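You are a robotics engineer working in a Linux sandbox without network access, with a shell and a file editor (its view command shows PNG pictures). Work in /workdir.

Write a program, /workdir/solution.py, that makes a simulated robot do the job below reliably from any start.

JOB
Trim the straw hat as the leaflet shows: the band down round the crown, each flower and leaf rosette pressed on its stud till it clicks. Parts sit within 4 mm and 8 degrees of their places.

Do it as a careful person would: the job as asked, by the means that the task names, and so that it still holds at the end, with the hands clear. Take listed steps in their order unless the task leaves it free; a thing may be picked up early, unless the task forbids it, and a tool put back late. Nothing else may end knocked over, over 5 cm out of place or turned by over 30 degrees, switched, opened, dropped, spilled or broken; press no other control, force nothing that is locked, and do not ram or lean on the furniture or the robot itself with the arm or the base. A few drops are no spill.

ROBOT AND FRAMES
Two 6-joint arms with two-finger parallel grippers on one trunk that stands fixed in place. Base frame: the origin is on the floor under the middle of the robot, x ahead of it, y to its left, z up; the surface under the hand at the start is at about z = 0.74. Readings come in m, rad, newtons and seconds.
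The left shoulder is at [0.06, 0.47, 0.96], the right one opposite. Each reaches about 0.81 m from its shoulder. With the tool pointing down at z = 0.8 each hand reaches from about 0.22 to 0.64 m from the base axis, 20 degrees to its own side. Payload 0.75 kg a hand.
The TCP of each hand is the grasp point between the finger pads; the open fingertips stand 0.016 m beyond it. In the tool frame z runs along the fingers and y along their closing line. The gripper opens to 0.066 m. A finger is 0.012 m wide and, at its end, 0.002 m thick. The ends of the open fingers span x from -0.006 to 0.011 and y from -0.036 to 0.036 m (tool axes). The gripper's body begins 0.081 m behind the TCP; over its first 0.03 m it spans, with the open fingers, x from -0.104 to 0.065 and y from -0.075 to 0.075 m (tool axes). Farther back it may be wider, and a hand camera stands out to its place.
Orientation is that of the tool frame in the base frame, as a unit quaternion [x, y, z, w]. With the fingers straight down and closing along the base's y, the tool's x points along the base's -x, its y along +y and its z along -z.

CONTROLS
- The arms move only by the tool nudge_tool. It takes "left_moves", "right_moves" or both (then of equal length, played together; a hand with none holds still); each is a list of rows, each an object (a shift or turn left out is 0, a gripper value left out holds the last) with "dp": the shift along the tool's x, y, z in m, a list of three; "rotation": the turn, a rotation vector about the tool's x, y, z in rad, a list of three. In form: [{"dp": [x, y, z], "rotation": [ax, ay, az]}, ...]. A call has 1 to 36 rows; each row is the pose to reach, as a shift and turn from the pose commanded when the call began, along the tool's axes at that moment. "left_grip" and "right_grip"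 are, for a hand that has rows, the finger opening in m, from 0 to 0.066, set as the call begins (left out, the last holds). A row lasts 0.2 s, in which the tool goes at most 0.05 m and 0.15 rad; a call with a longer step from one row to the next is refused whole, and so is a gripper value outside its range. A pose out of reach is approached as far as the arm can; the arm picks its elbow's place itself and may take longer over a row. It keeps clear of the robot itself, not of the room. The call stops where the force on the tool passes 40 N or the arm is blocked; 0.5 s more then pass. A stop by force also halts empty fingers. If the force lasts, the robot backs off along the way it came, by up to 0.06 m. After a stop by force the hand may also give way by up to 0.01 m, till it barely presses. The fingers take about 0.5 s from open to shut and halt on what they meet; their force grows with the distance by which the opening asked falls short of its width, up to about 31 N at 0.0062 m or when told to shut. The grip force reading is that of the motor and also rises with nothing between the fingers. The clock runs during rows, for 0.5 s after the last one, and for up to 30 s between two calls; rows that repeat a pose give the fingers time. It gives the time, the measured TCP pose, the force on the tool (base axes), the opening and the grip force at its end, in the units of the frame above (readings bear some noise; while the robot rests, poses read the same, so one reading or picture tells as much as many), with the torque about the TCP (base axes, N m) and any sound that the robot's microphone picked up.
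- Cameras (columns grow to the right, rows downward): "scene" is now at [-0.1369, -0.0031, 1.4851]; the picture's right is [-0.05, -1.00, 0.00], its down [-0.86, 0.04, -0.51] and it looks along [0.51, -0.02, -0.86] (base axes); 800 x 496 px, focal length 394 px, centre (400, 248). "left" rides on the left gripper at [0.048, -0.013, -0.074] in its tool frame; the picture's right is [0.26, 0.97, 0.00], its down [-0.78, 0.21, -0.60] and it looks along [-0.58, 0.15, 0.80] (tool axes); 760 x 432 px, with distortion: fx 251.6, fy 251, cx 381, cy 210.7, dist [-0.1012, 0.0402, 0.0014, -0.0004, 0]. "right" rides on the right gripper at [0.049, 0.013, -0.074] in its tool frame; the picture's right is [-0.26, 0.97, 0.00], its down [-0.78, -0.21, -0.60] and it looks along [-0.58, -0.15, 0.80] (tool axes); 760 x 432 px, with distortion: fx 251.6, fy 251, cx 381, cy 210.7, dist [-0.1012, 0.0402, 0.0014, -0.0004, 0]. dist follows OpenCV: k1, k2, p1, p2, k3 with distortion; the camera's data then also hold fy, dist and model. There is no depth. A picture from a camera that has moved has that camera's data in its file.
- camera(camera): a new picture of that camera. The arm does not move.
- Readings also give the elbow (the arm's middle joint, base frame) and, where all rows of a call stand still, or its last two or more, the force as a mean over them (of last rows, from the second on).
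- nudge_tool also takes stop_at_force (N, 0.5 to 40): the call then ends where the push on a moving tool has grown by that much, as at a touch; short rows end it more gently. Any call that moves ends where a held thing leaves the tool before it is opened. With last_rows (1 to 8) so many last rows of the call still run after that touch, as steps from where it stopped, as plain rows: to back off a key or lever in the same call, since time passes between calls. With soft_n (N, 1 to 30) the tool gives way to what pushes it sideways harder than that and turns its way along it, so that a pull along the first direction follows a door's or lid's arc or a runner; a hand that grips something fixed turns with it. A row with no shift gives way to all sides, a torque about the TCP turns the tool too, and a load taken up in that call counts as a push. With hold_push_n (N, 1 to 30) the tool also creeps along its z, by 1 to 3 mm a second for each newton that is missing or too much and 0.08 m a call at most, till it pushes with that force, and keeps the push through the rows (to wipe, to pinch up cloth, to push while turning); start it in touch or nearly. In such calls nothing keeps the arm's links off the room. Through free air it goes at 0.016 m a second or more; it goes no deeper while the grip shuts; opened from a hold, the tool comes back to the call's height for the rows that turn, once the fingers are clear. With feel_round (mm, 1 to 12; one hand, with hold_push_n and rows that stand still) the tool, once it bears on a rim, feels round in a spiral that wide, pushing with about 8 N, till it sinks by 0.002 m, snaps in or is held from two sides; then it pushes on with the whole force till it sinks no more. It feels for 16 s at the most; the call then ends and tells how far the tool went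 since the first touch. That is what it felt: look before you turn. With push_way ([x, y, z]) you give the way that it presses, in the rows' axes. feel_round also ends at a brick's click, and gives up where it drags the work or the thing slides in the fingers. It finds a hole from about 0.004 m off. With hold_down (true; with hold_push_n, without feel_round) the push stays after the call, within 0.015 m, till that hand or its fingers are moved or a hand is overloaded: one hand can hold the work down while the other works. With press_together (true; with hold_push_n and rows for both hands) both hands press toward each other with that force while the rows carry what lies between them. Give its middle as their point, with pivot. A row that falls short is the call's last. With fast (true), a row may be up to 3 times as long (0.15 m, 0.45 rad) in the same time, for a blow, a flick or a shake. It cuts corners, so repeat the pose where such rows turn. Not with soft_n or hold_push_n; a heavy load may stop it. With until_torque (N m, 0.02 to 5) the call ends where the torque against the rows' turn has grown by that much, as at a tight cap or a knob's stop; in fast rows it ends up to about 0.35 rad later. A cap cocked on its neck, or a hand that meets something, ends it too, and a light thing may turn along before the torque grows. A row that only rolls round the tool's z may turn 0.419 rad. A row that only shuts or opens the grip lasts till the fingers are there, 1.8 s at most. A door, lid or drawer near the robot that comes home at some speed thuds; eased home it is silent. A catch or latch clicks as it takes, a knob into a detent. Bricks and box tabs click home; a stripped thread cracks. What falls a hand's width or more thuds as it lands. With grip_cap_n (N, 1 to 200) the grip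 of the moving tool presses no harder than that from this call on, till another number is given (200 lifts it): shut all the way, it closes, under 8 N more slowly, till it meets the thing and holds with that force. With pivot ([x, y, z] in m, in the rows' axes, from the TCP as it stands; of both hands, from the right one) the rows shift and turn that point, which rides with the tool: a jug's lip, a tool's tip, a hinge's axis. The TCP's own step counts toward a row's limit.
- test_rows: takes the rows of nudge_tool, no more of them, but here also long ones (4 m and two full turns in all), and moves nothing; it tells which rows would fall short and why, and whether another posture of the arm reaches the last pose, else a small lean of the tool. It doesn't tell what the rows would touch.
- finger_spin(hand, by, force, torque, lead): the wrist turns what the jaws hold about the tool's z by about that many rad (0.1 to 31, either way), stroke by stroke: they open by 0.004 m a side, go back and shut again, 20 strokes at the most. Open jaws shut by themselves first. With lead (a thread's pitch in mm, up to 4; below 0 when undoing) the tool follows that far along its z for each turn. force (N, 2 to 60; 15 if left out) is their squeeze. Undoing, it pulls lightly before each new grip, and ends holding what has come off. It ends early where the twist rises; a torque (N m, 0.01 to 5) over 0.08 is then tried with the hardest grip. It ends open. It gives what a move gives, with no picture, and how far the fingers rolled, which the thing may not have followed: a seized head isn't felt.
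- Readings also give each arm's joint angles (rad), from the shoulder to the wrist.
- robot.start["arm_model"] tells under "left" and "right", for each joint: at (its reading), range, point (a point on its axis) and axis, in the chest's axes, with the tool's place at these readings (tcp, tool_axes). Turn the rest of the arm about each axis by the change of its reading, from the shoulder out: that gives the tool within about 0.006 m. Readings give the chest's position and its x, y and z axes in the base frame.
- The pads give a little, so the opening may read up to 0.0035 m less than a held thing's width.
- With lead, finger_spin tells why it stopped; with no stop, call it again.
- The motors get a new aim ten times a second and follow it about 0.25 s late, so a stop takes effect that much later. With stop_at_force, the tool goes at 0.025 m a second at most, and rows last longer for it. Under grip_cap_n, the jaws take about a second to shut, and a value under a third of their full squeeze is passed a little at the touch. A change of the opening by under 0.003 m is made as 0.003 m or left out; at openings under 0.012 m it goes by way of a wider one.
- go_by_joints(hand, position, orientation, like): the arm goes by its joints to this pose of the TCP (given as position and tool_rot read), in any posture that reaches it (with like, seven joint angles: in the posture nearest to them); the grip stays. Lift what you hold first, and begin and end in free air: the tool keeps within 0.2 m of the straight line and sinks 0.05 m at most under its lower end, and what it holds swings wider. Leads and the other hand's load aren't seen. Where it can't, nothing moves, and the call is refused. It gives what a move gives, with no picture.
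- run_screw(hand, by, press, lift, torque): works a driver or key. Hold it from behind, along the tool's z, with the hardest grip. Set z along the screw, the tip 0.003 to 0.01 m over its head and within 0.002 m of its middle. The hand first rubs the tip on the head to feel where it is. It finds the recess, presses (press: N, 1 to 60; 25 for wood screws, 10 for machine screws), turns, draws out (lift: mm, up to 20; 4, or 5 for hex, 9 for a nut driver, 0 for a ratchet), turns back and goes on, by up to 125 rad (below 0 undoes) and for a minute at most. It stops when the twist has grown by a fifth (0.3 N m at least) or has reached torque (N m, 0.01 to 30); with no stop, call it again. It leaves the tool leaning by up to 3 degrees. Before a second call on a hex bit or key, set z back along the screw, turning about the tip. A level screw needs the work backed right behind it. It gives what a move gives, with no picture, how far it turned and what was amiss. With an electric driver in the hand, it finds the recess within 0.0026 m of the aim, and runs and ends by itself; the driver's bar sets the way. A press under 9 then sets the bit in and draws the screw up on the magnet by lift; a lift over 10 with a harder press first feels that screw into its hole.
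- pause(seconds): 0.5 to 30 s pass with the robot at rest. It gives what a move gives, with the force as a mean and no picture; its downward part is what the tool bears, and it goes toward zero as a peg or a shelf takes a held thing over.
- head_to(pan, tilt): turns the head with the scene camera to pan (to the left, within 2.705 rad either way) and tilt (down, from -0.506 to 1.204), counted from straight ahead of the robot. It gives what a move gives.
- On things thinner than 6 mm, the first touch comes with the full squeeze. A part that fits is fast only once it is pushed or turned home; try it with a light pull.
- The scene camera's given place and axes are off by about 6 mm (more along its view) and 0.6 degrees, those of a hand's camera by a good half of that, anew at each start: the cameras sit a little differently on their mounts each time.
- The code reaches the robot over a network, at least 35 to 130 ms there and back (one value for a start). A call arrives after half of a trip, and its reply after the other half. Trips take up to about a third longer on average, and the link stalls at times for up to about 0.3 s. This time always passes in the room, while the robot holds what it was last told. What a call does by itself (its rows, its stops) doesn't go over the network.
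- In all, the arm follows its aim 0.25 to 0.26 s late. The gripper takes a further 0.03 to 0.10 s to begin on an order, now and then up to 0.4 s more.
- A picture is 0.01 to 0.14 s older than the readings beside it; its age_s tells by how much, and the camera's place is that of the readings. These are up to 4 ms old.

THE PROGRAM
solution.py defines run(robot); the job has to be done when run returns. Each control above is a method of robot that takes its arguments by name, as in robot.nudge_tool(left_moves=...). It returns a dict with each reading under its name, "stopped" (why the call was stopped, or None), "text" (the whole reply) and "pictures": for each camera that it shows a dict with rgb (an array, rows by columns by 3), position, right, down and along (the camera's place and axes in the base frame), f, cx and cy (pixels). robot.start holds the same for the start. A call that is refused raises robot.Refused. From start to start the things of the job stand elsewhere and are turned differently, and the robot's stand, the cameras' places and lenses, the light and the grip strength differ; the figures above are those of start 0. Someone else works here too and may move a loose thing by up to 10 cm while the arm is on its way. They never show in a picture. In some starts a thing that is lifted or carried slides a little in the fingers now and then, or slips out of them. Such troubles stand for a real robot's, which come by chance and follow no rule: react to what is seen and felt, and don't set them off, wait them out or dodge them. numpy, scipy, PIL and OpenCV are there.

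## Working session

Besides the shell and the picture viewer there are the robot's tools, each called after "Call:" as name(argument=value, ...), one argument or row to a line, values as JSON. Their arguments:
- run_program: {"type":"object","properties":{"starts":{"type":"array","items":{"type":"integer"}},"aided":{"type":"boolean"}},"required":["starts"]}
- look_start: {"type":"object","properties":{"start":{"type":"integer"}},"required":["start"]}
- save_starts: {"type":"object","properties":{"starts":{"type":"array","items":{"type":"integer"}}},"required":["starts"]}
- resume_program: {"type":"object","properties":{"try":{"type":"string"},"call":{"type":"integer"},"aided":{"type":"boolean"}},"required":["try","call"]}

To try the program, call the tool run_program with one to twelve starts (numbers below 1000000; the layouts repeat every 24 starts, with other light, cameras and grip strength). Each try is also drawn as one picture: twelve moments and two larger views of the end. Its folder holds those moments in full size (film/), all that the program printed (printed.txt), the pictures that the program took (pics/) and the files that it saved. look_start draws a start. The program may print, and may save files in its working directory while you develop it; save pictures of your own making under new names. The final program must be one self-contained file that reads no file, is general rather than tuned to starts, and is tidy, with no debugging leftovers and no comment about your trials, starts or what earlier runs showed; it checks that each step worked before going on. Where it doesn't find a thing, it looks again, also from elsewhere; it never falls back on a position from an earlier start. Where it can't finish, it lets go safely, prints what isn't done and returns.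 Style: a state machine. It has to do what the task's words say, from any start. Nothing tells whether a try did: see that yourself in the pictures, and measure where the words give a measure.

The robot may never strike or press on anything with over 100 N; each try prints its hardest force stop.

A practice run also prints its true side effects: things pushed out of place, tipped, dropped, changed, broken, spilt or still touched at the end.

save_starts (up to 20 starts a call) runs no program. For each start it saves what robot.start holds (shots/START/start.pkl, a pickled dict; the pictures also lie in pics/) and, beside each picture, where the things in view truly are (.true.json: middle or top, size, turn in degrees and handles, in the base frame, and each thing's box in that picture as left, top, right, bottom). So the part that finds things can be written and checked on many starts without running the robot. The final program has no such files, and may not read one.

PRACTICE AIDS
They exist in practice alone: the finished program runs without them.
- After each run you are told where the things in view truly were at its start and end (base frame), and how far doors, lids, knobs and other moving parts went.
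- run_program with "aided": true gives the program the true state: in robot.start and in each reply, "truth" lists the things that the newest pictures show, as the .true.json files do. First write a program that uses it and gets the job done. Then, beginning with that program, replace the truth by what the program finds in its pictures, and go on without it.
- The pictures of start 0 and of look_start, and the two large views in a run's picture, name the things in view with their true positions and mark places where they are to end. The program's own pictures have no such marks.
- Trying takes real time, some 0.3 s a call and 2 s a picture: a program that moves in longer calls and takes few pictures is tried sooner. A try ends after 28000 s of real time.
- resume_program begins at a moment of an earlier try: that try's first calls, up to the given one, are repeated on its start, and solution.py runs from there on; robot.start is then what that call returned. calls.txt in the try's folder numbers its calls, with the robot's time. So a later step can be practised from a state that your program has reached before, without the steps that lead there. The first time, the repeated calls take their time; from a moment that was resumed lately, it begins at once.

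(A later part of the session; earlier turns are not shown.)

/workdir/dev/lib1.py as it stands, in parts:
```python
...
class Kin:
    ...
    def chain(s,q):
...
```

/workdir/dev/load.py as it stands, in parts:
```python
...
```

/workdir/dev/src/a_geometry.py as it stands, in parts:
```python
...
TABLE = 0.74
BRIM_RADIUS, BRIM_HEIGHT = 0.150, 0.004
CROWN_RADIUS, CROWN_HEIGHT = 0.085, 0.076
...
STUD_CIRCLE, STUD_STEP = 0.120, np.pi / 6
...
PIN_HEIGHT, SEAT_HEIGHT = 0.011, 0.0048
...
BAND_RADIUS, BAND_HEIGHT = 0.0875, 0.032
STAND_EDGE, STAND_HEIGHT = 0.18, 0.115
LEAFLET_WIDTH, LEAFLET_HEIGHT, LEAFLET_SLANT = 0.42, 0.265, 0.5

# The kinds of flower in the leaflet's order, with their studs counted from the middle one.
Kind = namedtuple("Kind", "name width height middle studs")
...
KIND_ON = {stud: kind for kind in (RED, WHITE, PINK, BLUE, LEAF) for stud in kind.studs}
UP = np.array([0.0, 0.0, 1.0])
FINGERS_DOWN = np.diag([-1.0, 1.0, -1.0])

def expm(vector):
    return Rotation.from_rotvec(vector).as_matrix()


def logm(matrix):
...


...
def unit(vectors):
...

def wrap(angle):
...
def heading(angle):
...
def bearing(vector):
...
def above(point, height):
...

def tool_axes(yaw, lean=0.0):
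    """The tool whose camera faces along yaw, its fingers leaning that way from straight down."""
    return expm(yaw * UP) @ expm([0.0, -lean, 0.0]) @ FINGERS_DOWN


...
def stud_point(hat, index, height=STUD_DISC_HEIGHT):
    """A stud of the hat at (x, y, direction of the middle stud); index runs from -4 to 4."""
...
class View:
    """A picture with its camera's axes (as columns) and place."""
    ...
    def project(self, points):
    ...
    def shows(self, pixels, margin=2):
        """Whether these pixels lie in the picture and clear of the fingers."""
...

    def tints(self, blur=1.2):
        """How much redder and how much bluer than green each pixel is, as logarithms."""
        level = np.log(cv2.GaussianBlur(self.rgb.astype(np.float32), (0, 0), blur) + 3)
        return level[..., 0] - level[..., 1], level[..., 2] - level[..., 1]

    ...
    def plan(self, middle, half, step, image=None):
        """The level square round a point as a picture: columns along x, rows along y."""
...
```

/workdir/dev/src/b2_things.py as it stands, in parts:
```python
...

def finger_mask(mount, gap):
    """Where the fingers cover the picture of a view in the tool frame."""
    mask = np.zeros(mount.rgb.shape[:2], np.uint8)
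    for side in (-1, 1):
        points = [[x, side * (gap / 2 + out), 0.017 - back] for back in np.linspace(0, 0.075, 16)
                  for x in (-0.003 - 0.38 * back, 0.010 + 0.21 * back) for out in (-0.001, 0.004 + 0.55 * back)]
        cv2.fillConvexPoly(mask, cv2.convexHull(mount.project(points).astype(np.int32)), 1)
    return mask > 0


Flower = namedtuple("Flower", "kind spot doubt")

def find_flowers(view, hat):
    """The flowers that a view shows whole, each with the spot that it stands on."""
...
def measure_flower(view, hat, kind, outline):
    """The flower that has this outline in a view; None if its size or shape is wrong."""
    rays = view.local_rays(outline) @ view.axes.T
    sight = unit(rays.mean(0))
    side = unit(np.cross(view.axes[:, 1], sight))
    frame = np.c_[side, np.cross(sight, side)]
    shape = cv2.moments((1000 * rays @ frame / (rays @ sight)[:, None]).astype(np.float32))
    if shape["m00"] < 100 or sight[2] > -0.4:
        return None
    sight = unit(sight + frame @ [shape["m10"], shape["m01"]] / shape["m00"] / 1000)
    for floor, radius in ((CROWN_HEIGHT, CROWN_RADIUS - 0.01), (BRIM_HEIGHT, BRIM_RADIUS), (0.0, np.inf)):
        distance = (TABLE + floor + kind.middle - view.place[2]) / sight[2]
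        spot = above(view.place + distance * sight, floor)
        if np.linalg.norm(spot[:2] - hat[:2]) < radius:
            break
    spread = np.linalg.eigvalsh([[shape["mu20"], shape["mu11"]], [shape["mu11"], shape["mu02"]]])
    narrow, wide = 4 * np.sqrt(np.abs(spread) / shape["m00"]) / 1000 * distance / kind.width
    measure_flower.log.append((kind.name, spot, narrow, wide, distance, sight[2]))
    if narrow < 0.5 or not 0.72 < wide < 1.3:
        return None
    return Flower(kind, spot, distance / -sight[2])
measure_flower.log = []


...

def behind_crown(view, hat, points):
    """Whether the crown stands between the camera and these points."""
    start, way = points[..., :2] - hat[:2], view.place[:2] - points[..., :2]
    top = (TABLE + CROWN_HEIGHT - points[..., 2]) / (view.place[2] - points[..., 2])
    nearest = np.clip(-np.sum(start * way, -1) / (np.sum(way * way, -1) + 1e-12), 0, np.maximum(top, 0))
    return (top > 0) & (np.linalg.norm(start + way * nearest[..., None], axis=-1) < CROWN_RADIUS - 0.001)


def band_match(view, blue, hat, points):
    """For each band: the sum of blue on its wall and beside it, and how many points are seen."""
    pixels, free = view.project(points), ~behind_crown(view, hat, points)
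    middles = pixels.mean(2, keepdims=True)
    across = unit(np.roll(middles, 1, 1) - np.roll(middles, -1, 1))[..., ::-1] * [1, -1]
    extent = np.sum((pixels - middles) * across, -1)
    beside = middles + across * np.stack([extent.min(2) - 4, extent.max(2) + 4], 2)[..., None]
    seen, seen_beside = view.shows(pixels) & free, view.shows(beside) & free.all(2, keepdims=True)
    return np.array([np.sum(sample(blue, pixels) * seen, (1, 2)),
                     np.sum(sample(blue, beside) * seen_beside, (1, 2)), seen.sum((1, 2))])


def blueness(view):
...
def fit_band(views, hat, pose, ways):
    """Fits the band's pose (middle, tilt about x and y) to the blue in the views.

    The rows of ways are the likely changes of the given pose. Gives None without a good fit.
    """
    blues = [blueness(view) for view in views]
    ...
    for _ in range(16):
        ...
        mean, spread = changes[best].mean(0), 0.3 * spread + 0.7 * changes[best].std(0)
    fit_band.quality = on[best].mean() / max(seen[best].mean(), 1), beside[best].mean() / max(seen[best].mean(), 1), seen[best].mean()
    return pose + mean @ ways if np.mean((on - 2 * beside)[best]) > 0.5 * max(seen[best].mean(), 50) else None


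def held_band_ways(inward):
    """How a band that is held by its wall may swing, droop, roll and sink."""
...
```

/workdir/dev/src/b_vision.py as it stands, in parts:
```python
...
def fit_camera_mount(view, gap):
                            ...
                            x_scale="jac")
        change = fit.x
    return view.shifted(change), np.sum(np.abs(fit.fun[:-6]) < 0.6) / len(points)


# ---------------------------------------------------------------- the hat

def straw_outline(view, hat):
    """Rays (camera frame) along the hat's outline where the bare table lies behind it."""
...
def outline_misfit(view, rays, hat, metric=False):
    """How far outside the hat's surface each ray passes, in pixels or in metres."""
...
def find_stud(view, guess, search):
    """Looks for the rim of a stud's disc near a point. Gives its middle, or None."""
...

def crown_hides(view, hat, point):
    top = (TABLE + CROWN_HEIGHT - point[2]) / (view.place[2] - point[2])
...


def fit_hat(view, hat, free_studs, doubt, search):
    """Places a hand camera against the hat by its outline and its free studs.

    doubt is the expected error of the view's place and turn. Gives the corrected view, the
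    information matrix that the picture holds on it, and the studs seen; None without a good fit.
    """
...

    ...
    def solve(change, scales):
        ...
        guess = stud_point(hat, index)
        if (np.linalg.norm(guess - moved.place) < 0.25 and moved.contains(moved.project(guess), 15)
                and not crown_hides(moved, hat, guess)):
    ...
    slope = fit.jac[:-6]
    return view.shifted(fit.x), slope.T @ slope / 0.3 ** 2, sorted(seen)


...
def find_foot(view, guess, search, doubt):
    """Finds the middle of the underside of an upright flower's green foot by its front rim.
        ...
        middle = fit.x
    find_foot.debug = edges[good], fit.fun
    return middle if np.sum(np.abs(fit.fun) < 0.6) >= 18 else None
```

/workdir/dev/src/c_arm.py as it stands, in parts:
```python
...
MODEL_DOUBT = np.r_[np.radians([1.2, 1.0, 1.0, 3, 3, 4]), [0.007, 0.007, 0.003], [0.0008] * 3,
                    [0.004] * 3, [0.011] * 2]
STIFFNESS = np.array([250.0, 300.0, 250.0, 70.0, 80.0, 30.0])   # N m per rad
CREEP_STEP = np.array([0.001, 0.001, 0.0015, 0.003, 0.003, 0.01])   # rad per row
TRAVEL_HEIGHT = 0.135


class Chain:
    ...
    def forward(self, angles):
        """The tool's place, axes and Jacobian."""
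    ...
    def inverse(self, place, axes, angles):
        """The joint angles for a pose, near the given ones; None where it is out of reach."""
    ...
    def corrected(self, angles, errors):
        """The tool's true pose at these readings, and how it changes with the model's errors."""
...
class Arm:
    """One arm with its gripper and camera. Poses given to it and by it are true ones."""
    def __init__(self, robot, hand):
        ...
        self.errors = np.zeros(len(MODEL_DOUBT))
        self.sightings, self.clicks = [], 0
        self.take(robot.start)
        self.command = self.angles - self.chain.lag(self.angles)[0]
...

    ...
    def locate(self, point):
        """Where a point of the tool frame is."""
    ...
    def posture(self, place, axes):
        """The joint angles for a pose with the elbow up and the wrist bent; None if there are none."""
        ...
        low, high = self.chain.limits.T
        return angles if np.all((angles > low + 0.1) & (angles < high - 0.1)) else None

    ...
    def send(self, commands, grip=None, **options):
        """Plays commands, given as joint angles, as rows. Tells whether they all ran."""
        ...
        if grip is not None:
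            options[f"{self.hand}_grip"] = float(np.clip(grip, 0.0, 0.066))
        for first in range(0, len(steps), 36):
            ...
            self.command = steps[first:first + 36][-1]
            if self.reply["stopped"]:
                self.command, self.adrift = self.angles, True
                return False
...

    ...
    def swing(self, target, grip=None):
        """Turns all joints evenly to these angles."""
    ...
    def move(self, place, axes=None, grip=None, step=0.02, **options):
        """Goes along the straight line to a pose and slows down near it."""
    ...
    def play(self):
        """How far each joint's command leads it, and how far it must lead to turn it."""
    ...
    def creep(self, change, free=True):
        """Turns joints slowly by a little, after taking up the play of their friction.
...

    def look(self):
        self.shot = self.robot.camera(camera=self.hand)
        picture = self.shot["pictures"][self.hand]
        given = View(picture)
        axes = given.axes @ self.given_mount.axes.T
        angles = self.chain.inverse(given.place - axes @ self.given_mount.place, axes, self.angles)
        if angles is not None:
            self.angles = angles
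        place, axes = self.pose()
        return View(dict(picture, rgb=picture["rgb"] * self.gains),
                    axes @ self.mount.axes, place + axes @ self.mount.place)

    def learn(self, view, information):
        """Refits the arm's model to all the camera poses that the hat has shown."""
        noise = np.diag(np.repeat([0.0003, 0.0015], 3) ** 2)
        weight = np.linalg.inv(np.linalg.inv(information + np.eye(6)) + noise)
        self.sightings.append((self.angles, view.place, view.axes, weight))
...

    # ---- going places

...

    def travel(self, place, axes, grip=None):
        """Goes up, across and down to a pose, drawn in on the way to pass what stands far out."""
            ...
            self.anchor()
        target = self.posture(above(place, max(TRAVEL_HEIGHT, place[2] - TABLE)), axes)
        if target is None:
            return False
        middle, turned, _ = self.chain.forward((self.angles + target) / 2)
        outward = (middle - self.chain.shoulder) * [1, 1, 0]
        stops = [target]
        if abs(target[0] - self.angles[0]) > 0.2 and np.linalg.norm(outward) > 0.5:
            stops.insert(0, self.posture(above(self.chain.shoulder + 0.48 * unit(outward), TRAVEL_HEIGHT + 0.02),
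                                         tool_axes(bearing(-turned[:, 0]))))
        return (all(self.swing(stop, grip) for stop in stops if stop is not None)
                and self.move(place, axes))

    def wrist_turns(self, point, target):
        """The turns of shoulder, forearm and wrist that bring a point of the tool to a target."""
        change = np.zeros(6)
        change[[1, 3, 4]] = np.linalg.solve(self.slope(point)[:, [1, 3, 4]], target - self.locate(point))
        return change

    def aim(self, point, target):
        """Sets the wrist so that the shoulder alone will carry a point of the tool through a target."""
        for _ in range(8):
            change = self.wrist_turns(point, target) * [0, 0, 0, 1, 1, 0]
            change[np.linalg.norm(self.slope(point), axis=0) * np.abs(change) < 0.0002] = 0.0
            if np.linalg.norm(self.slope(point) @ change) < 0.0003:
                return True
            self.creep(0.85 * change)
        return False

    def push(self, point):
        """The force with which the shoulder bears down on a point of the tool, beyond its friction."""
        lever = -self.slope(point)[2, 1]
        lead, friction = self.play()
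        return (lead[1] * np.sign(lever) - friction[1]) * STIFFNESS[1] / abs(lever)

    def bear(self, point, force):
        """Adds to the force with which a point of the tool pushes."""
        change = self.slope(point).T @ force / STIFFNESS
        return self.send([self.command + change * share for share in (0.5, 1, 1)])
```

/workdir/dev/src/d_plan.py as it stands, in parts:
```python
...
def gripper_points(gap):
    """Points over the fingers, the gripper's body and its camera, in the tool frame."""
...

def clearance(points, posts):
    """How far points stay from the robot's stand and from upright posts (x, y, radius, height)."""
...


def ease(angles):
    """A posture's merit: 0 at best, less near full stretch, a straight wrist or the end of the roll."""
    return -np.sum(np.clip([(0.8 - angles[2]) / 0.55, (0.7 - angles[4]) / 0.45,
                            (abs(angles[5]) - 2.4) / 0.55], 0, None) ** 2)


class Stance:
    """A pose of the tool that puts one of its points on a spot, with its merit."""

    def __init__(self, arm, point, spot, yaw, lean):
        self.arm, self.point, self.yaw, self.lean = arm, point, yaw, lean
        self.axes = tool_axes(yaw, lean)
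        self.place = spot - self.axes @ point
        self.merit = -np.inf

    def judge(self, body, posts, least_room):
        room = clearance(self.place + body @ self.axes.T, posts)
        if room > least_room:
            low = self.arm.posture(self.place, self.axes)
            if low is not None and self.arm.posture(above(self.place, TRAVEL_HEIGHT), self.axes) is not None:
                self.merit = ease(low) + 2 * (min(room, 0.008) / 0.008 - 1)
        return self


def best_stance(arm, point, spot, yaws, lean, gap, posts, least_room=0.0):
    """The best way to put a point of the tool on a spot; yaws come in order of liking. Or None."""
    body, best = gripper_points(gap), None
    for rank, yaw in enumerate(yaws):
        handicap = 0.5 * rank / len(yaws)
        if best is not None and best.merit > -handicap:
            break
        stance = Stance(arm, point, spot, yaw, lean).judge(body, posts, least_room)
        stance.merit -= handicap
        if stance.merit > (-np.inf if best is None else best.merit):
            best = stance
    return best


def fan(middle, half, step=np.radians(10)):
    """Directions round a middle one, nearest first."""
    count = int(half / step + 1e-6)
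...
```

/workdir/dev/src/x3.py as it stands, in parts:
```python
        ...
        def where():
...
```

```bash
cd /workdir/dev; cp -r src src_old; python - <<'E'
p='src/a_geometry.py'; s=open(p).read()
s=s.replace('''STAND_EDGE, STAND_HEIGHT = 0.18, 0.115
LEAFLET_WIDTH, LEAFLET_HEIGHT, LEAFLET_SLANT = 0.42, 0.265, 0.5
''','''LEAFLET_WIDTH, LEAFLET_HEIGHT, LEAFLET_SLANT = 0.42, 0.265, 0.5
STAND_EDGE, STAND_HEIGHT, SIDE_WALL = 0.18, 0.115, -0.625
''')
s=s.replace('''def expm(vector):''','''class Trouble(Exception):
    """A step did not work out."""


def require(condition, problem):
    if not condition:
        raise Trouble(problem)


def expm(vector):''')
s=s.replace('''def tool_axes(''','''def apart(first, second):
    """The level distance between two points."""
    return np.linalg.norm(np.asarray(first)[..., :2] - np.asarray(second)[..., :2], axis=-1)


def tool_axes(''')
s=s.replace('''    def tints(self''','''    def marks(self, mask):
        """A mask as 1 and -1, with 0 where the fingers cover it."""
        return np.where(self.picture["fingers"], 0.0, 2.0 * mask - 1.0)

    def tints(self''')
open(p,'w').write(s)

p='src/b2_things.py'; s=open(p).read()
a=s.index('def finger_mask'); b=s.index('Flower = namedtuple'); fm=s[a:b]; s=s[:a]+s[b:]
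a=s.index('def behind_crown'); b=s.index('def band_match'); bc=s[a:b]; s=s[:a]+s[b:]
s=s.replace('''    measure_flower.log.append((kind.name, spot, narrow, wide, distance, sight[2]))
''','').replace('measure_flower.log = []\n','').replace('''    fit_band.quality = on[best].mean() / max(seen[best].mean(), 1), beside[best].mean() / max(seen[best].mean(), 1), seen[best].mean()
''','').replace("np.linalg.norm(spot[:2] - hat[:2]) < radius","apart(spot, hat) < radius")
a=s.index('def held_band_ways')
s=s[:a]+'''def find_band(views, hat):
    """Looks all over the table for a blue ring. Gives its pose, or None."""
    ring = 8 * disc(BAND_RADIUS + 0.006) - 8 * disc(BAND_RADIUS - 0.006) - disc(BAND_RADIUS + 0.03)
    for height in (0.016, 0.045, 0.085):
        blue = table_plan(views, [view.marks(blueness(view) > 0.5) for view in views], height)
        middle = peak(cv2.filter2D(np.maximum(blue, 0), -1, ring), height)
        pose = fit_band(views, hat, np.r_[middle, 0, 0], np.diag([0.015, 0.015, 0.012, 0.12, 0.12]))
        if pose is not None:
            return pose
    return None


def find_leaflet(views):
    """Finds the leaflet by its long, straight lower edge. Gives (x, y, direction of its back) or None."""
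    edges = []
    for view in views:
        light = np.log(cv2.GaussianBlur(view.rgb.mean(2), (0, 0), 0.8) + 10)
        level = view.plan(above(PLAN_MIDDLE, 0.0), PLAN_HALF, PLAN_STEP, np.where(view.picture["fingers"], 0, light))
        level[level < 4.0] = np.nan
        edges.append(np.clip(np.roll(level, -2, 1) - np.roll(level, 2, 1), -0.25, 0.25))
    edge = np.nansum(edges, 0) / (np.isfinite(edges).sum(0) + 0.5)
    best, leaflet = 0.05, None
    for turn in np.radians(np.arange(-15, 15.1, 1.5)):
        line = np.zeros((101, 101), np.float32)
        end = np.round(LEAFLET_WIDTH / 2 / PLAN_STEP * heading(turn + np.pi / 2)[:2]).astype(int)
        cv2.line(line, (50 - end).tolist(), (50 + end).tolist(), 1.0)
        score = cv2.filter2D(edge, -1, line / line.sum())
        score[:, int((0.8 - PLAN_MIDDLE[0] + PLAN_HALF) / PLAN_STEP):] = 0
        if score.max() > best:
            best, leaflet = score.max(), np.r_[peak(score, 0.0)[:2], turn]
    return leaflet
'''
open(p,'w').write(s)

p='src/b_vision.py'; s=open(p).read()
s=s.replace('''# ---------------------------------------------------------------- the hat
''',fm+'''# ---------------------------------------------------------------- the table from above

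PLAN_MIDDLE, PLAN_HALF, PLAN_STEP = np.array([0.5, -0.05]), 0.55, 0.005


def table_plan(views, images, height):
    """The mean of the views' images, laid on a level; pixels of value 0 do not count."""
    plans = np.array([view.plan(above(PLAN_MIDDLE, height), PLAN_HALF, PLAN_STEP, image)
                      for view, image in zip(views, images)])
    return plans.sum(0) / (np.abs(plans).sum(0) + 0.5)


def disc(radius):
    steps = np.arange(-32, 33) * PLAN_STEP
    return (np.hypot(*np.meshgrid(steps, steps)) < radius).astype(np.float32)


def peak(plan, height):
    row, column = np.unravel_index(plan.argmax(), plan.shape)
    return above(PLAN_MIDDLE - PLAN_HALF + PLAN_STEP * np.array([column, row]), height)


# ---------------------------------------------------------------- the hat

def spot_hat(views):
    """The rough middle of the round patch of straw colour, or None."""
    masks = [view.marks((blue < -0.3) & (np.abs(red - 0.1) < 0.2))
             for view in views for red, blue in [view.tints()]]
    round_patch = disc(BRIM_RADIUS)
    score = cv2.filter2D(table_plan(views, masks, 0.02), -1, round_patch / round_patch.sum())
    return peak(score, 0.0)[:2] if score.max() > 0.15 else None

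''')
a=s.index('def crown_hides'); b=s.index('def fit_hat')
s=s[:a]+bc+'''def in_sight(view, hat, point):
    """Whether a view shows the brim round this point well enough to tell a stud there."""
    around = point + 0.009 * np.array([heading(angle) for angle in np.arange(6) * np.pi / 3])
    return (np.linalg.norm(point - view.place) < 0.27 and view.shows(view.project(around)).all()
            and not behind_crown(view, hat, around).any())


def stud_near(view, hat, guess, search):
    """A stud close to a point, if one shows on the circle of studs; else None."""
    stud = find_stud(view, guess, search) if in_sight(view, hat, guess) else None
    return stud if stud is not None and abs(apart(stud, hat) - STUD_CIRCLE) < 0.003 else None


def centre_hat(views, guess):
    """The hat's middle near a guess, by its outline in well placed views; None without a fit."""
    outlines = [straw_outline(view, guess) for view in views]
    if sum(map(len, outlines)) < 40:
        return None

    def misfit(middle):
        return np.concatenate([outline_misfit(view, rays, middle) for view, rays in zip(views, outlines)])

    middle = guess[:2]
    for scale in (10, 1.5):
        fit = least_squares(misfit, middle, loss="cauchy", f_scale=scale, x_scale=0.001)
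        middle = fit.x
    return middle if np.sum(np.abs(fit.fun) < 2.5) > max(30, 0.4 * len(fit.fun)) else None


def hat_direction(views, middle, flowers):
    """The direction of the middle stud, by the studs, flowers and bare places on the brim; or None."""
    placed = [flower for flower in flowers if abs(apart(flower.spot, middle) - STUD_CIRCLE) < 0.008]
    studs = [stud_near(view, middle, stud_point([*middle, 0.0], index), 0.017)
             for view in views for index in np.arange(0, 12, 0.5)]
    marks = [stud for stud in studs if stud is not None] * 3 + [flower.spot for flower in placed]
    if len(marks) < 5:
        return None
    phases = np.array([12 * bearing(mark[:2] - middle) for mark in marks])
    phase = np.angle(np.sum(np.exp(1j * phases)))
    hat = np.r_[middle, (phase + np.median(wrap(phases - phase))) / 12]

    scores = np.zeros(12)
    for slot in range(12):
        point, indices = stud_point(hat, slot), (slot - np.arange(12) + 6) % 12 - 6
        near = [flower for flower in flowers if apart(flower.spot, point) < 0.04]
        for flower in near:
            if apart(flower.spot, point) < 0.012:
                scores += [2 * (KIND_ON.get(index) is flower.kind) for index in indices]
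        if not near:
            votes = [-0.4 if stud_near(view, hat, point, 0.007) is None else 1.0
                     for view in views if in_sight(view, hat, point)]
            scores += np.clip(sum(votes), -1, 1) * np.where(np.abs(indices) <= 4, 1, -1)
    second, best = np.argsort(scores)[-2:]
    return hat[2] + best * STUD_STEP if scores[best] - scores[second] > 1.5 else None


'''+s[b:]
s=s.replace('''def fit_hat(view, hat, free_studs, doubt, search):
    """Places a hand camera against the hat by its outline and its free studs.

    doubt is the expected error of the view's place and turn. Gives the corrected view, the
    information matrix that the picture holds on it, and the studs seen; None without a good fit.''','''def fit_hat(view, hat, doubt, free_studs=()):
    """Places a hand camera against the hat by its outline and its free studs.

    doubt is the expected error of the view's place and turn. Gives the corrected view and the
    information matrix that the picture holds on it; None without a good fit.''')
a=s.index("        if (np.linalg.norm(guess - moved.place) < 0.25"); b=s.index("    change = fit.x\n    if seen:")
s=s[:a]+'''        stud = stud_near(moved, hat, guess, 0.01)
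        if stud is not None:
            seen[index] = moved.project(stud)
            turns[index] = wrap(bearing(guess[:2] - hat[:2]) - bearing(stud[:2] - hat[:2]))
'''+s[b:]
s=s.replace("slope.T @ slope / 0.3 ** 2, sorted(seen)","slope.T @ slope / 0.3 ** 2").replace("    find_foot.debug = edges[good], fit.fun\n","")
open(p,'w').write(s)

p='src/c_arm.py'; s=open(p).read()
s=s.replace("        self.sightings, self.clicks = [], 0\n","        self.clicks = 0\n")
s=s.replace("(angles > low + 0.1) & (angles < high - 0.1)","(angles > low + 0.07) & (angles < high - 0.07)")
s=s.replace('''            if self.reply["stopped"]:
''','''            if self.reply["stopped"] or np.abs(self.play()[0]).max() > 0.2:
''')
a=s.index("    def look(self):"); b=s.index("    # ---- going places")
s=s[:a]+'''    def look(self):
        picture = self.robot.camera(camera=self.hand)["pictures"][self.hand]
        given = View(picture)
        axes = given.axes @ self.given_mount.axes.T
        angles = self.chain.inverse(given.place - axes @ self.given_mount.place, axes, self.angles)
        if angles is not None:
            self.angles = angles
        return self.view(dict(picture, rgb=picture["rgb"] * self.gains, arm=self, angles=self.angles,
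                              fingers=finger_mask(self.mount, self.gap)))

    def view(self, picture):
        """One of this arm's pictures, placed by the model as it is now."""
        place, axes, _ = self.chain.corrected(picture["angles"], self.errors)
        return View(picture, axes @ self.mount.axes, place + axes @ self.mount.place)

'''+s[b:]
a=s.index("        target = self.posture(above(place, max(TRAVEL_HEIGHT")
s=s[:a]+'''        target = self.posture(above(place, max(TRAVEL_HEIGHT, place[2] - TABLE)), axes)
        require(target is not None, "a pose is out of reach")
        middle, turned, _ = self.chain.forward((self.angles + target) / 2)
        outward = (middle - self.chain.shoulder) * [1, 1, 0]
        stops = [target]
        if abs(target[0] - self.angles[0]) > 0.2 and np.linalg.norm(outward) > 0.5:
            height = max(TRAVEL_HEIGHT + 0.02, middle[2] - TABLE)
            stops.insert(0, self.posture(above(self.chain.shoulder + 0.48 * unit(outward), height),
                                         tool_axes(bearing(-turned[:, 0]))))
        require(all(self.swing(stop, grip) for stop in stops if stop is not None) and self.move(place, axes),
                f"the {self.hand} arm was stopped on its way")

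    def park(self):
        place = np.array([0.35, self.side * 0.5, TABLE + 0.23])
        if np.linalg.norm(self.pose()[0] - place) > 0.05 or self.adrift:
            self.travel(place, FINGERS_DOWN, grip=WIDE_OPEN)

    # ---- touching

    def wrist_turns(self, point, target):
        """The turns of shoulder, forearm and wrist that bring a point of the tool to a target."""
        change = np.zeros(6)
        change[[1, 3, 4]] = np.linalg.solve(self.slope(point)[:, [1, 3, 4]], target - self.locate(point))
        return change

    def aim(self, point, target):
        """Sets the wrist so that the shoulder alone will carry a point of the tool through a target."""
        for _ in range(6):
            change = self.wrist_turns(point, target) * WRIST
            change[np.linalg.norm(self.slope(point), axis=0) * np.abs(change) < 0.0003] = 0.0
            if np.linalg.norm(self.slope(point) @ change) < 0.0007:
                break
            self.creep(0.85 * change)

    def push(self, point):
        """The force with which the shoulder bears down on a point of the tool, beyond its friction."""
        lever = -self.slope(point)[2, 1]
        lead, friction = self.play()
        return (lead[1] * np.sign(lever) - friction[1]) * STIFFNESS[1] / abs(lever)

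    def touch_down(self, point, target, depth):
        """Takes a point of the tool through a target below it and on down, until it rests on something."""
        clicks = self.clicks
        self.creep(self.wrist_turns(point, target + 0.007 * UP))
        self.creep(self.wrist_turns(point, target + 0.0035 * UP))
        self.aim(point, target)
        for _ in range(int(8 + depth / 0.001)):
            at = self.locate(point)
            change = self.wrist_turns(point, at - 0.0015 * UP) * SHOULDER
            if at[2] < target[2] - 0.002:
                change += 0.7 * self.wrist_turns(point, above(target, at[2] - TABLE)) * WRIST
            if (not self.creep(change, free=False) or self.push(point) > 4.5 or self.clicks > clicks
                    or self.locate(point)[2] < target[2] - depth):
                break

    def press(self, point, force):
        """Bears down on a point of the tool, by up to this force, until something clicks."""
        clicks = self.clicks
        for _ in range(int(force / 2.0)):
            change = self.slope(point).T @ (-2.0 * UP) / STIFFNESS
            if (not self.send([self.command + change * share for share in (0.5, 1, 1)])
                    or self.clicks > clicks or np.linalg.norm(self.force) > 34):
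                break


Sighting = namedtuple("Sighting", "arm angles offset axes weight")


def sighting(view, hat, doubt, free_studs=()):
    """The pose of a hand camera, counted from the hat's middle, as the hat shows it; or None."""
    fit = fit_hat(view, hat, doubt, free_studs)
    if fit is None:
        return None
    placed, information = fit
    noise = np.diag(np.repeat([0.0003, 0.0015], 3) ** 2)
    return Sighting(view.picture["arm"], view.picture["angles"], placed.place - above(hat, 0.0), placed.axes,
                    np.linalg.inv(np.linalg.inv(information + np.eye(6)) + noise))


def calibrate(arms, sightings, hat):
    """Refits the arms' models and the hat's middle to the sightings. Gives those that agree."""
    size = len(MODEL_DOUBT)
    prior = np.diag(1 / np.r_[MODEL_DOUBT, MODEL_DOUBT, 1.0, 1.0] ** 2)
    for limit in (np.inf, 400, 40, 40):
        curvature, pull, agreeing = prior.copy(), -prior @ np.r_[arms[0].errors, arms[1].errors, 0, 0], []
        for seen in sightings:
            arm, first = seen.arm, size * arms.index(seen.arm)
            place, axes, own = arm.chain.corrected(seen.angles, arm.errors)
            lever = axes @ arm.mount.place
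            own[:3] += np.cross(own[3:].T, lever).T
            slope = np.zeros((6, 2 * size + 2))
            slope[:, first:first + size], slope[:2, -2:] = own, -np.eye(2)
            error = np.r_[above(hat, 0.0) + seen.offset - place - lever, logm(seen.axes @ (axes @ arm.mount.axes).T)]
            misfit = error @ seen.weight @ error / limit
            agreeing += [seen] * bool(misfit < 1)
            curvature += slope.T @ seen.weight @ slope / (1 + misfit ** 2)
            pull += slope.T @ seen.weight @ error / (1 + misfit ** 2)
        change = np.linalg.solve(curvature, pull)
        for arm, part in zip(arms, change[:-2].reshape(2, size)):
            arm.errors = arm.errors + part
        hat[:2] += change[-2:]
    return agreeing
'''
s=s.replace("TRAVEL_HEIGHT = 0.135\n","SHOULDER, WRIST = np.array([0, 1, 0, 0, 0, 0]), np.array([0, 0, 0, 1, 1, 0])\nTRAVEL_HEIGHT, WIDE_OPEN = 0.135, 0.066\n").replace("np.clip(grip, 0.0, 0.066)","np.clip(grip, 0.0, WIDE_OPEN)")
open(p,'w').write(s)
E
mv src/b_vision.py src/b1_vision.py
python - <<'E'
p='/workdir/dev/src/d_plan.py'; s=open(p).read()
a=s.index('def clearance')
s=s[:a]+'''def ease(angles):
    """A posture's merit: 0 at best, less near full stretch, a straight wrist or the end of the roll."""
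    return -np.sum(np.clip([(0.8 - angles[2]) / 0.55, (0.7 - angles[4]) / 0.45,
                            (abs(angles[5]) - 2.4) / 0.55], 0, None) ** 2)


Stance = namedtuple("Stance", "arm place axes merit")


def best_stance(arm, point, spots, yaws, lean, gap, clearance):
    """The best pose that puts a point of the tool on a spot, or None.

    The yaws come in order of liking, with one spot for each or one for all.
    """
    body, best = gripper_points(gap), None
    for rank, (spot, yaw) in enumerate(zip(np.broadcast_to(spots, (len(yaws), 3)), yaws)):
        handicap = 0.5 * rank / len(yaws)
        if best is not None and best.merit > -handicap:
            break
        axes = tool_axes(yaw, lean)
        place = spot - axes @ point
        room = clearance(place + body @ axes.T)
        angles = arm.posture(place, axes) if room > 0 else None
        if angles is not None and arm.posture(above(place, TRAVEL_HEIGHT), axes) is not None:
            merit = ease(angles) + 2 * (min(room, 0.008) / 0.008 - 1) - handicap
            if best is None or merit > best.merit:
                best = Stance(arm, place, axes, merit)
    return best


def merit_of(*stances):
    return sum(-np.inf if stance is None else stance.merit for stance in stances)


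def fan(middle, half, step=np.radians(10)):
    """Directions round a middle one, nearest first."""
    count = int(half / step + 1e-6)
    return middle + step * np.array(sorted(range(-count, count + 1), key=abs))


FINGERTIP = np.array([0.0035, 0.0, 0.0165])
LEANS = (0.42, 0.55, 0.68, 0.25, 0.8, 0.05)


def foot_in_hand(lean):
    """Where the underside of a well held flower is in the tool frame."""
    return np.array([0.0035, 0.0, 0.010]) - tool_axes(0.0, lean).T @ (0.012 * UP)


def towed(hat, index, shift):
    """The hat's poses while one of its pins is drawn along a straight line: it trails behind."""
    pin, direction, poses = stud_point(hat, index), hat[2] + index * STUD_STEP, []
    for _ in range(16):
        pin = pin + shift / 16
        direction += np.cross(heading(direction), shift / 16)[2] / 0.23
        poses.append(np.r_[(pin - STUD_CIRCLE * heading(direction))[:2], direction - index * STUD_STEP])
    return np.array(poses)


class Table:
    """What is known of the things on the table, and where the hands can stand among them."""

    def __init__(self):
        self.hat = self.leaflet = None
        self.flowers = []

    def note(self, view):
        """Takes in the flowers that a view shows, and gives them."""
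        found = [flower for flower in find_flowers(view, self.hat)
                 if flower.spot[0] > 0.1 and self.off_leaflet(flower.spot[None]) > 0]
        for flower in found:
            same = [known for known in self.flowers if apart(known.spot, flower.spot) < 0.025]
            if all(flower.doubt < 1.2 * known.doubt for known in same):
                self.forget(flower.spot)
                self.flowers.append(flower)
        return found

    def forget(self, spot):
        self.flowers = [known for known in self.flowers if apart(known.spot, spot) >= 0.025]

    def flower_on(self, index):
        """The flower that stands on a stud, or None."""
        stud = stud_point(self.hat, index)
        return next((flower for flower in self.flowers if apart(flower.spot, stud) < 0.008), None)

    def off_leaflet(self, points):
        if self.leaflet is None:
            return np.inf
        offset, height = points[:, :2] - self.leaflet[:2], points[:, 2] - TABLE
        back, side = offset @ heading(self.leaflet[2])[:2], offset @ heading(self.leaflet[2] + np.pi / 2)[:2]
        return np.max([np.abs(side) - LEAFLET_WIDTH / 2 - 0.01, LEAFLET_SLANT * height - back,
                       height - LEAFLET_HEIGHT], 0).min()

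    def clearance(self, but=None):
        """A function that tells how far points stay from all things, but for a flower at this spot."""
        posts = np.array([[*self.hat[:2], BRIM_RADIUS, -0.004], [*self.hat[:2], CROWN_RADIUS, CROWN_HEIGHT - 0.004],
                          [*self.hat[:2], BAND_RADIUS + 0.001, BRIM_HEIGHT + BAND_HEIGHT]]
                         + [[*flower.spot[:2], flower.kind.width / 2, flower.spot[2] - TABLE + flower.kind.height]
                            for flower in self.flowers if but is None or apart(flower.spot, but) > 0.02])

        def clearance(points):
            height = points[:, 2] - TABLE
            beside = apart(points[:, None], posts) - posts[:, 2]
            return min(np.maximum(beside, height[:, None] - posts[:, 3]).min(), self.off_leaflet(points),
                       np.maximum(points[:, 0] - STAND_EDGE, height - STAND_HEIGHT).min() - 0.01,
                       points[:, 1].min() - SIDE_WALL)
        return clearance

    def hat_views(self, arm):
        """Poses from which a hand sees the hat, from different sides and at different leans."""
        home = bearing(arm.chain.shoulder[:2] - self.hat[:2])
        for aside, radius, height, lean in ((0, 0.16, 0.17, 0.05), (50, 0.17, 0.12, 0.45), (-30, 0.18, 0.12, 0.3),
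                                            (-60, 0.15, 0.125, 0.1), (25, 0.13, 0.125, 0.0), (-50, 0.17, 0.115, 0.45),
                                            (0, 0.2, 0.115, 0.2), (-15, 0.15, 0.115, 0.35), (75, 0.15, 0.125, 0.2)):
            outward = home - arm.side * np.radians(aside)
            stance = best_stance(arm, np.zeros(3), above(self.hat, height) + radius * heading(outward),
                                 fan(outward + np.pi, 0.55), lean, WIDE_OPEN, self.clearance())
            if stance is not None:
                yield stance

    def flower_stance(self, arm, kind, spot, lean, point=None):
        """The pose for taking a flower up from a spot, or for setting it down there."""
        return best_stance(arm, foot_in_hand(lean) if point is None else point, spot,
                           fan(bearing(spot - arm.chain.shoulder), np.pi), lean, kind.width + 0.012,
                           self.clearance(spot))

    def stud_stance(self, arm, index, lean, point=None):
        """The pose for pressing a flower onto a stud."""
        stud = stud_point(self.hat, index, SEAT_HEIGHT)
        return best_stance(arm, foot_in_hand(lean) if point is None else point, stud,
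                           fan(bearing(self.hat[:2] - stud[:2]), 1.25), lean, KIND_ON[index].width + 0.005,
                           self.clearance(stud))

    def band_stance(self, arm, middle, lean):
        """The pose for holding the band by its wall, with its middle on the side that the camera sees."""
        outwards = fan(bearing(arm.chain.shoulder - middle), np.pi)
        spots = [middle + BAND_RADIUS * heading(outward) + 0.004 * UP for outward in outwards]
        return best_stance(arm, FINGERTIP, spots, outwards + arm.side * np.pi / 2, lean, 0.03, self.clearance())

    def pin_stance(self, arm, hat, index, height):
        """The pose for holding a stud's pin."""
        axes = tool_axes(hat[2] + index * STUD_STEP + np.pi)
        place = stud_point(hat, index, height) - axes @ FINGERTIP
        angles = arm.posture(place, axes)
        return None if angles is None else Stance(arm, place, axes, ease(angles))

    def best_stroke(self, arms, free_studs):
        """The pull on a pin that best brings the hat round to face the robot: (arm, stud, path) or None."""
        def cost(hat):
            return (np.sum(((hat[:2] - [0.45, -0.01]) / [0.03, 0.06]) ** 2) + (wrap(hat[2] - np.pi) / 0.3) ** 2
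                    + sum(0.16 < apart(flower.spot, self.hat) and apart(flower.spot, hat) < 0.162
                          for flower in self.flowers))

        strokes = [(index, towed(self.hat, index, length * heading(way)))
                   for index in free_studs for way in np.arange(12) * np.pi / 6 for length in (0.03, 0.06, 0.1)]
        brim = np.array([above(BRIM_RADIUS * heading(angle), 0.0) for angle in np.arange(24) * np.pi / 12])
        body, clearance = gripper_points(0.024), self.clearance()
        for index, path in sorted(strokes, key=lambda stroke: cost(stroke[1][-1])):
            if cost(path[-1]) > cost(self.hat) - 0.2:
                break
            if path[-1, 0] < min(self.hat[0], 0.37) or self.off_leaflet(brim + [*path[-1, :2], 0]) < 0.01:
                continue
            for arm in arms:
                stances = [self.pin_stance(arm, hat, index, height)
                           for hat, height in ((self.hat, 0.007), (path[-1], 0.007), (self.hat, 0.12), (path[-1], 0.12))]
                if merit_of(*stances) > -2.0 and clearance(stances[0].place + body @ stances[0].axes.T) > 0:
                    end = stances[1].place + body @ stances[1].axes.T
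                    if stances[1].place[0] > STAND_EDGE + 0.07 and self.off_leaflet(end) > 0.01:
                        return arm, index, path
        return None
'''
open(p,'w').write(s)
E
cat > m.py <<'E'
from load import *
import json
class R: start=pickle.load(open('/workdir/shots/0/start.pkl','rb'))
arms=[Arm(R,h) for h in('left','right')]; T=Table()
t=time.time()
for x in (0.39,0.41,0.43,0.46,0.49,0.52):
    for y in (-0.12,-0.06,0,0.05):
        T.hat=np.array([x,y,np.pi]); print(x,y,' '.join('%5.1f'%max(merit_of(T.stud_stance(a,k,0.42)) for a in arms) for k in range(-4,5)),'| R',' '.join('%5.1f'%max(merit_of(T.stud_stance(arms[1],k,l)) for l in (0.42,0.55)) for k in range(-4,1)))
print(time.time()-t)
E
python m.py
```

```text
0.39 -0.12  -0.1  -0.0   0.0  -1.8  -inf  -2.7  -0.4  -0.1   0.0 | R  -inf  -1.8   0.0  -0.9  -inf
0.39 -0.06   0.0  -0.0  -0.3  -2.0  -inf  -2.7  -0.4  -0.1   0.0 | R  -inf  -inf  -0.3  -2.0  -inf
0.39 0   0.0  -0.0  -0.3  -2.4  -inf  -2.5  -0.4  -0.1   0.0 | R  -inf  -inf  -inf  -inf  -inf
0.39 0.05   0.0  -0.0  -0.4  -2.6  -inf  -2.2  -0.3  -0.1   0.0 | R  -inf  -inf  -inf  -inf  -inf
0.41 -0.12  -0.2   0.0  -0.0   0.0  -1.3  -0.3  -0.3  -0.1   0.0 | R  -inf  -2.0  -0.0   0.0  -1.3
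0.41 -0.06   0.0  -0.0  -0.3   0.0  -1.2  -0.2  -0.4  -0.1   0.0 | R  -inf  -inf  -0.3   0.0  -1.2
0.41 0   0.0  -0.0  -0.3  -0.1  -1.2  -0.0  -0.3  -0.0   0.0 | R  -inf  -inf  -inf  -0.1  -1.2
0.41 0.05   0.0  -0.0  -0.3  -0.2  -1.2   0.0  -0.3  -0.0   0.0 | R  -inf  -inf  -inf  -0.3  -1.2
0.43 -0.12  -0.3   0.0  -0.1   0.0  -0.0  -0.3  -0.3  -0.0   0.0 | R  -inf  -inf  -0.1   0.0  -0.0
0.43 -0.06  -0.1   0.0  -0.2   0.0   0.0  -0.2  -0.3  -0.0   0.0 | R  -inf  -inf  -0.8   0.0   0.0
0.43 0   0.0  -0.0  -0.3  -0.1   0.0  -0.1  -0.3  -0.0   0.0 | R  -inf  -inf  -inf  -0.1   0.0
0.43 0.05   0.0  -0.0  -0.3  -0.2   0.0   0.0  -0.3  -0.0  -0.0 | R  -inf  -inf  -inf  -0.3   0.0
0.46 -0.12  -inf   0.0  -0.1   0.0  -0.0  -0.3  -0.3  -0.0   0.0 | R  -inf  -inf  -0.1   0.0  -0.0
0.46 -0.06  -0.2   0.0  -0.2   0.0   0.0  -0.2  -0.3  -0.0   0.0 | R  -inf  -inf  -0.8   0.0   0.0
0.46 0  -0.0   0.0  -0.2  -0.2   0.0  -0.1  -0.3   0.0  -0.0 | R  -inf  -inf  -inf  -0.1   0.0
0.46 0.05   0.0  -0.0  -0.2  -0.2   0.0   0.0  -0.2   0.0  -0.1 | R  -inf  -inf  -inf  -0.7   0.0
0.49 -0.12  -inf  -0.0  -0.0   0.0  -0.0  -0.3  -0.2   0.0   0.0 | R  -inf  -inf  -0.2   0.0  -0.0
0.49 -0.06  -0.4   0.0  -0.1   0.0   0.0  -0.2  -0.2   0.0  -0.0 | R  -inf  -inf  -2.1   0.0   0.0
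0.49 0  -0.1   0.0  -0.2  -0.2   0.0  -0.1  -0.2   0.0  -0.1 | R  -inf  -inf  -inf  -0.2   0.0
0.49 0.05  -0.0   0.0  -0.2  -0.2   0.0  -0.0  -0.2   0.0  -0.3 | R  -inf  -inf  -inf  -2.0   0.0
0.52 -0.12  -inf  -0.1   0.0   0.0  -0.0  -0.3  -0.2   0.0  -0.0 | R  -inf  -inf  -0.3   0.0  -0.0
0.52 -0.06  -inf   0.0  -0.1  -0.0   0.0  -0.2  -0.2   0.0  -0.1 | R  -inf  -inf  -inf  -0.0   0.0
0.52 0  -0.3   0.0  -0.1  -0.1   0.0  -0.1  -0.2   0.0  -0.3 | R  -inf  -inf  -inf  -0.3   0.0
0.52 0.05  -0.1   0.0  -0.1  -0.2   0.0  -0.0  -0.1   0.0  -inf | R  -inf  -inf  -inf  -inf   0.0
2.136866807937622
```

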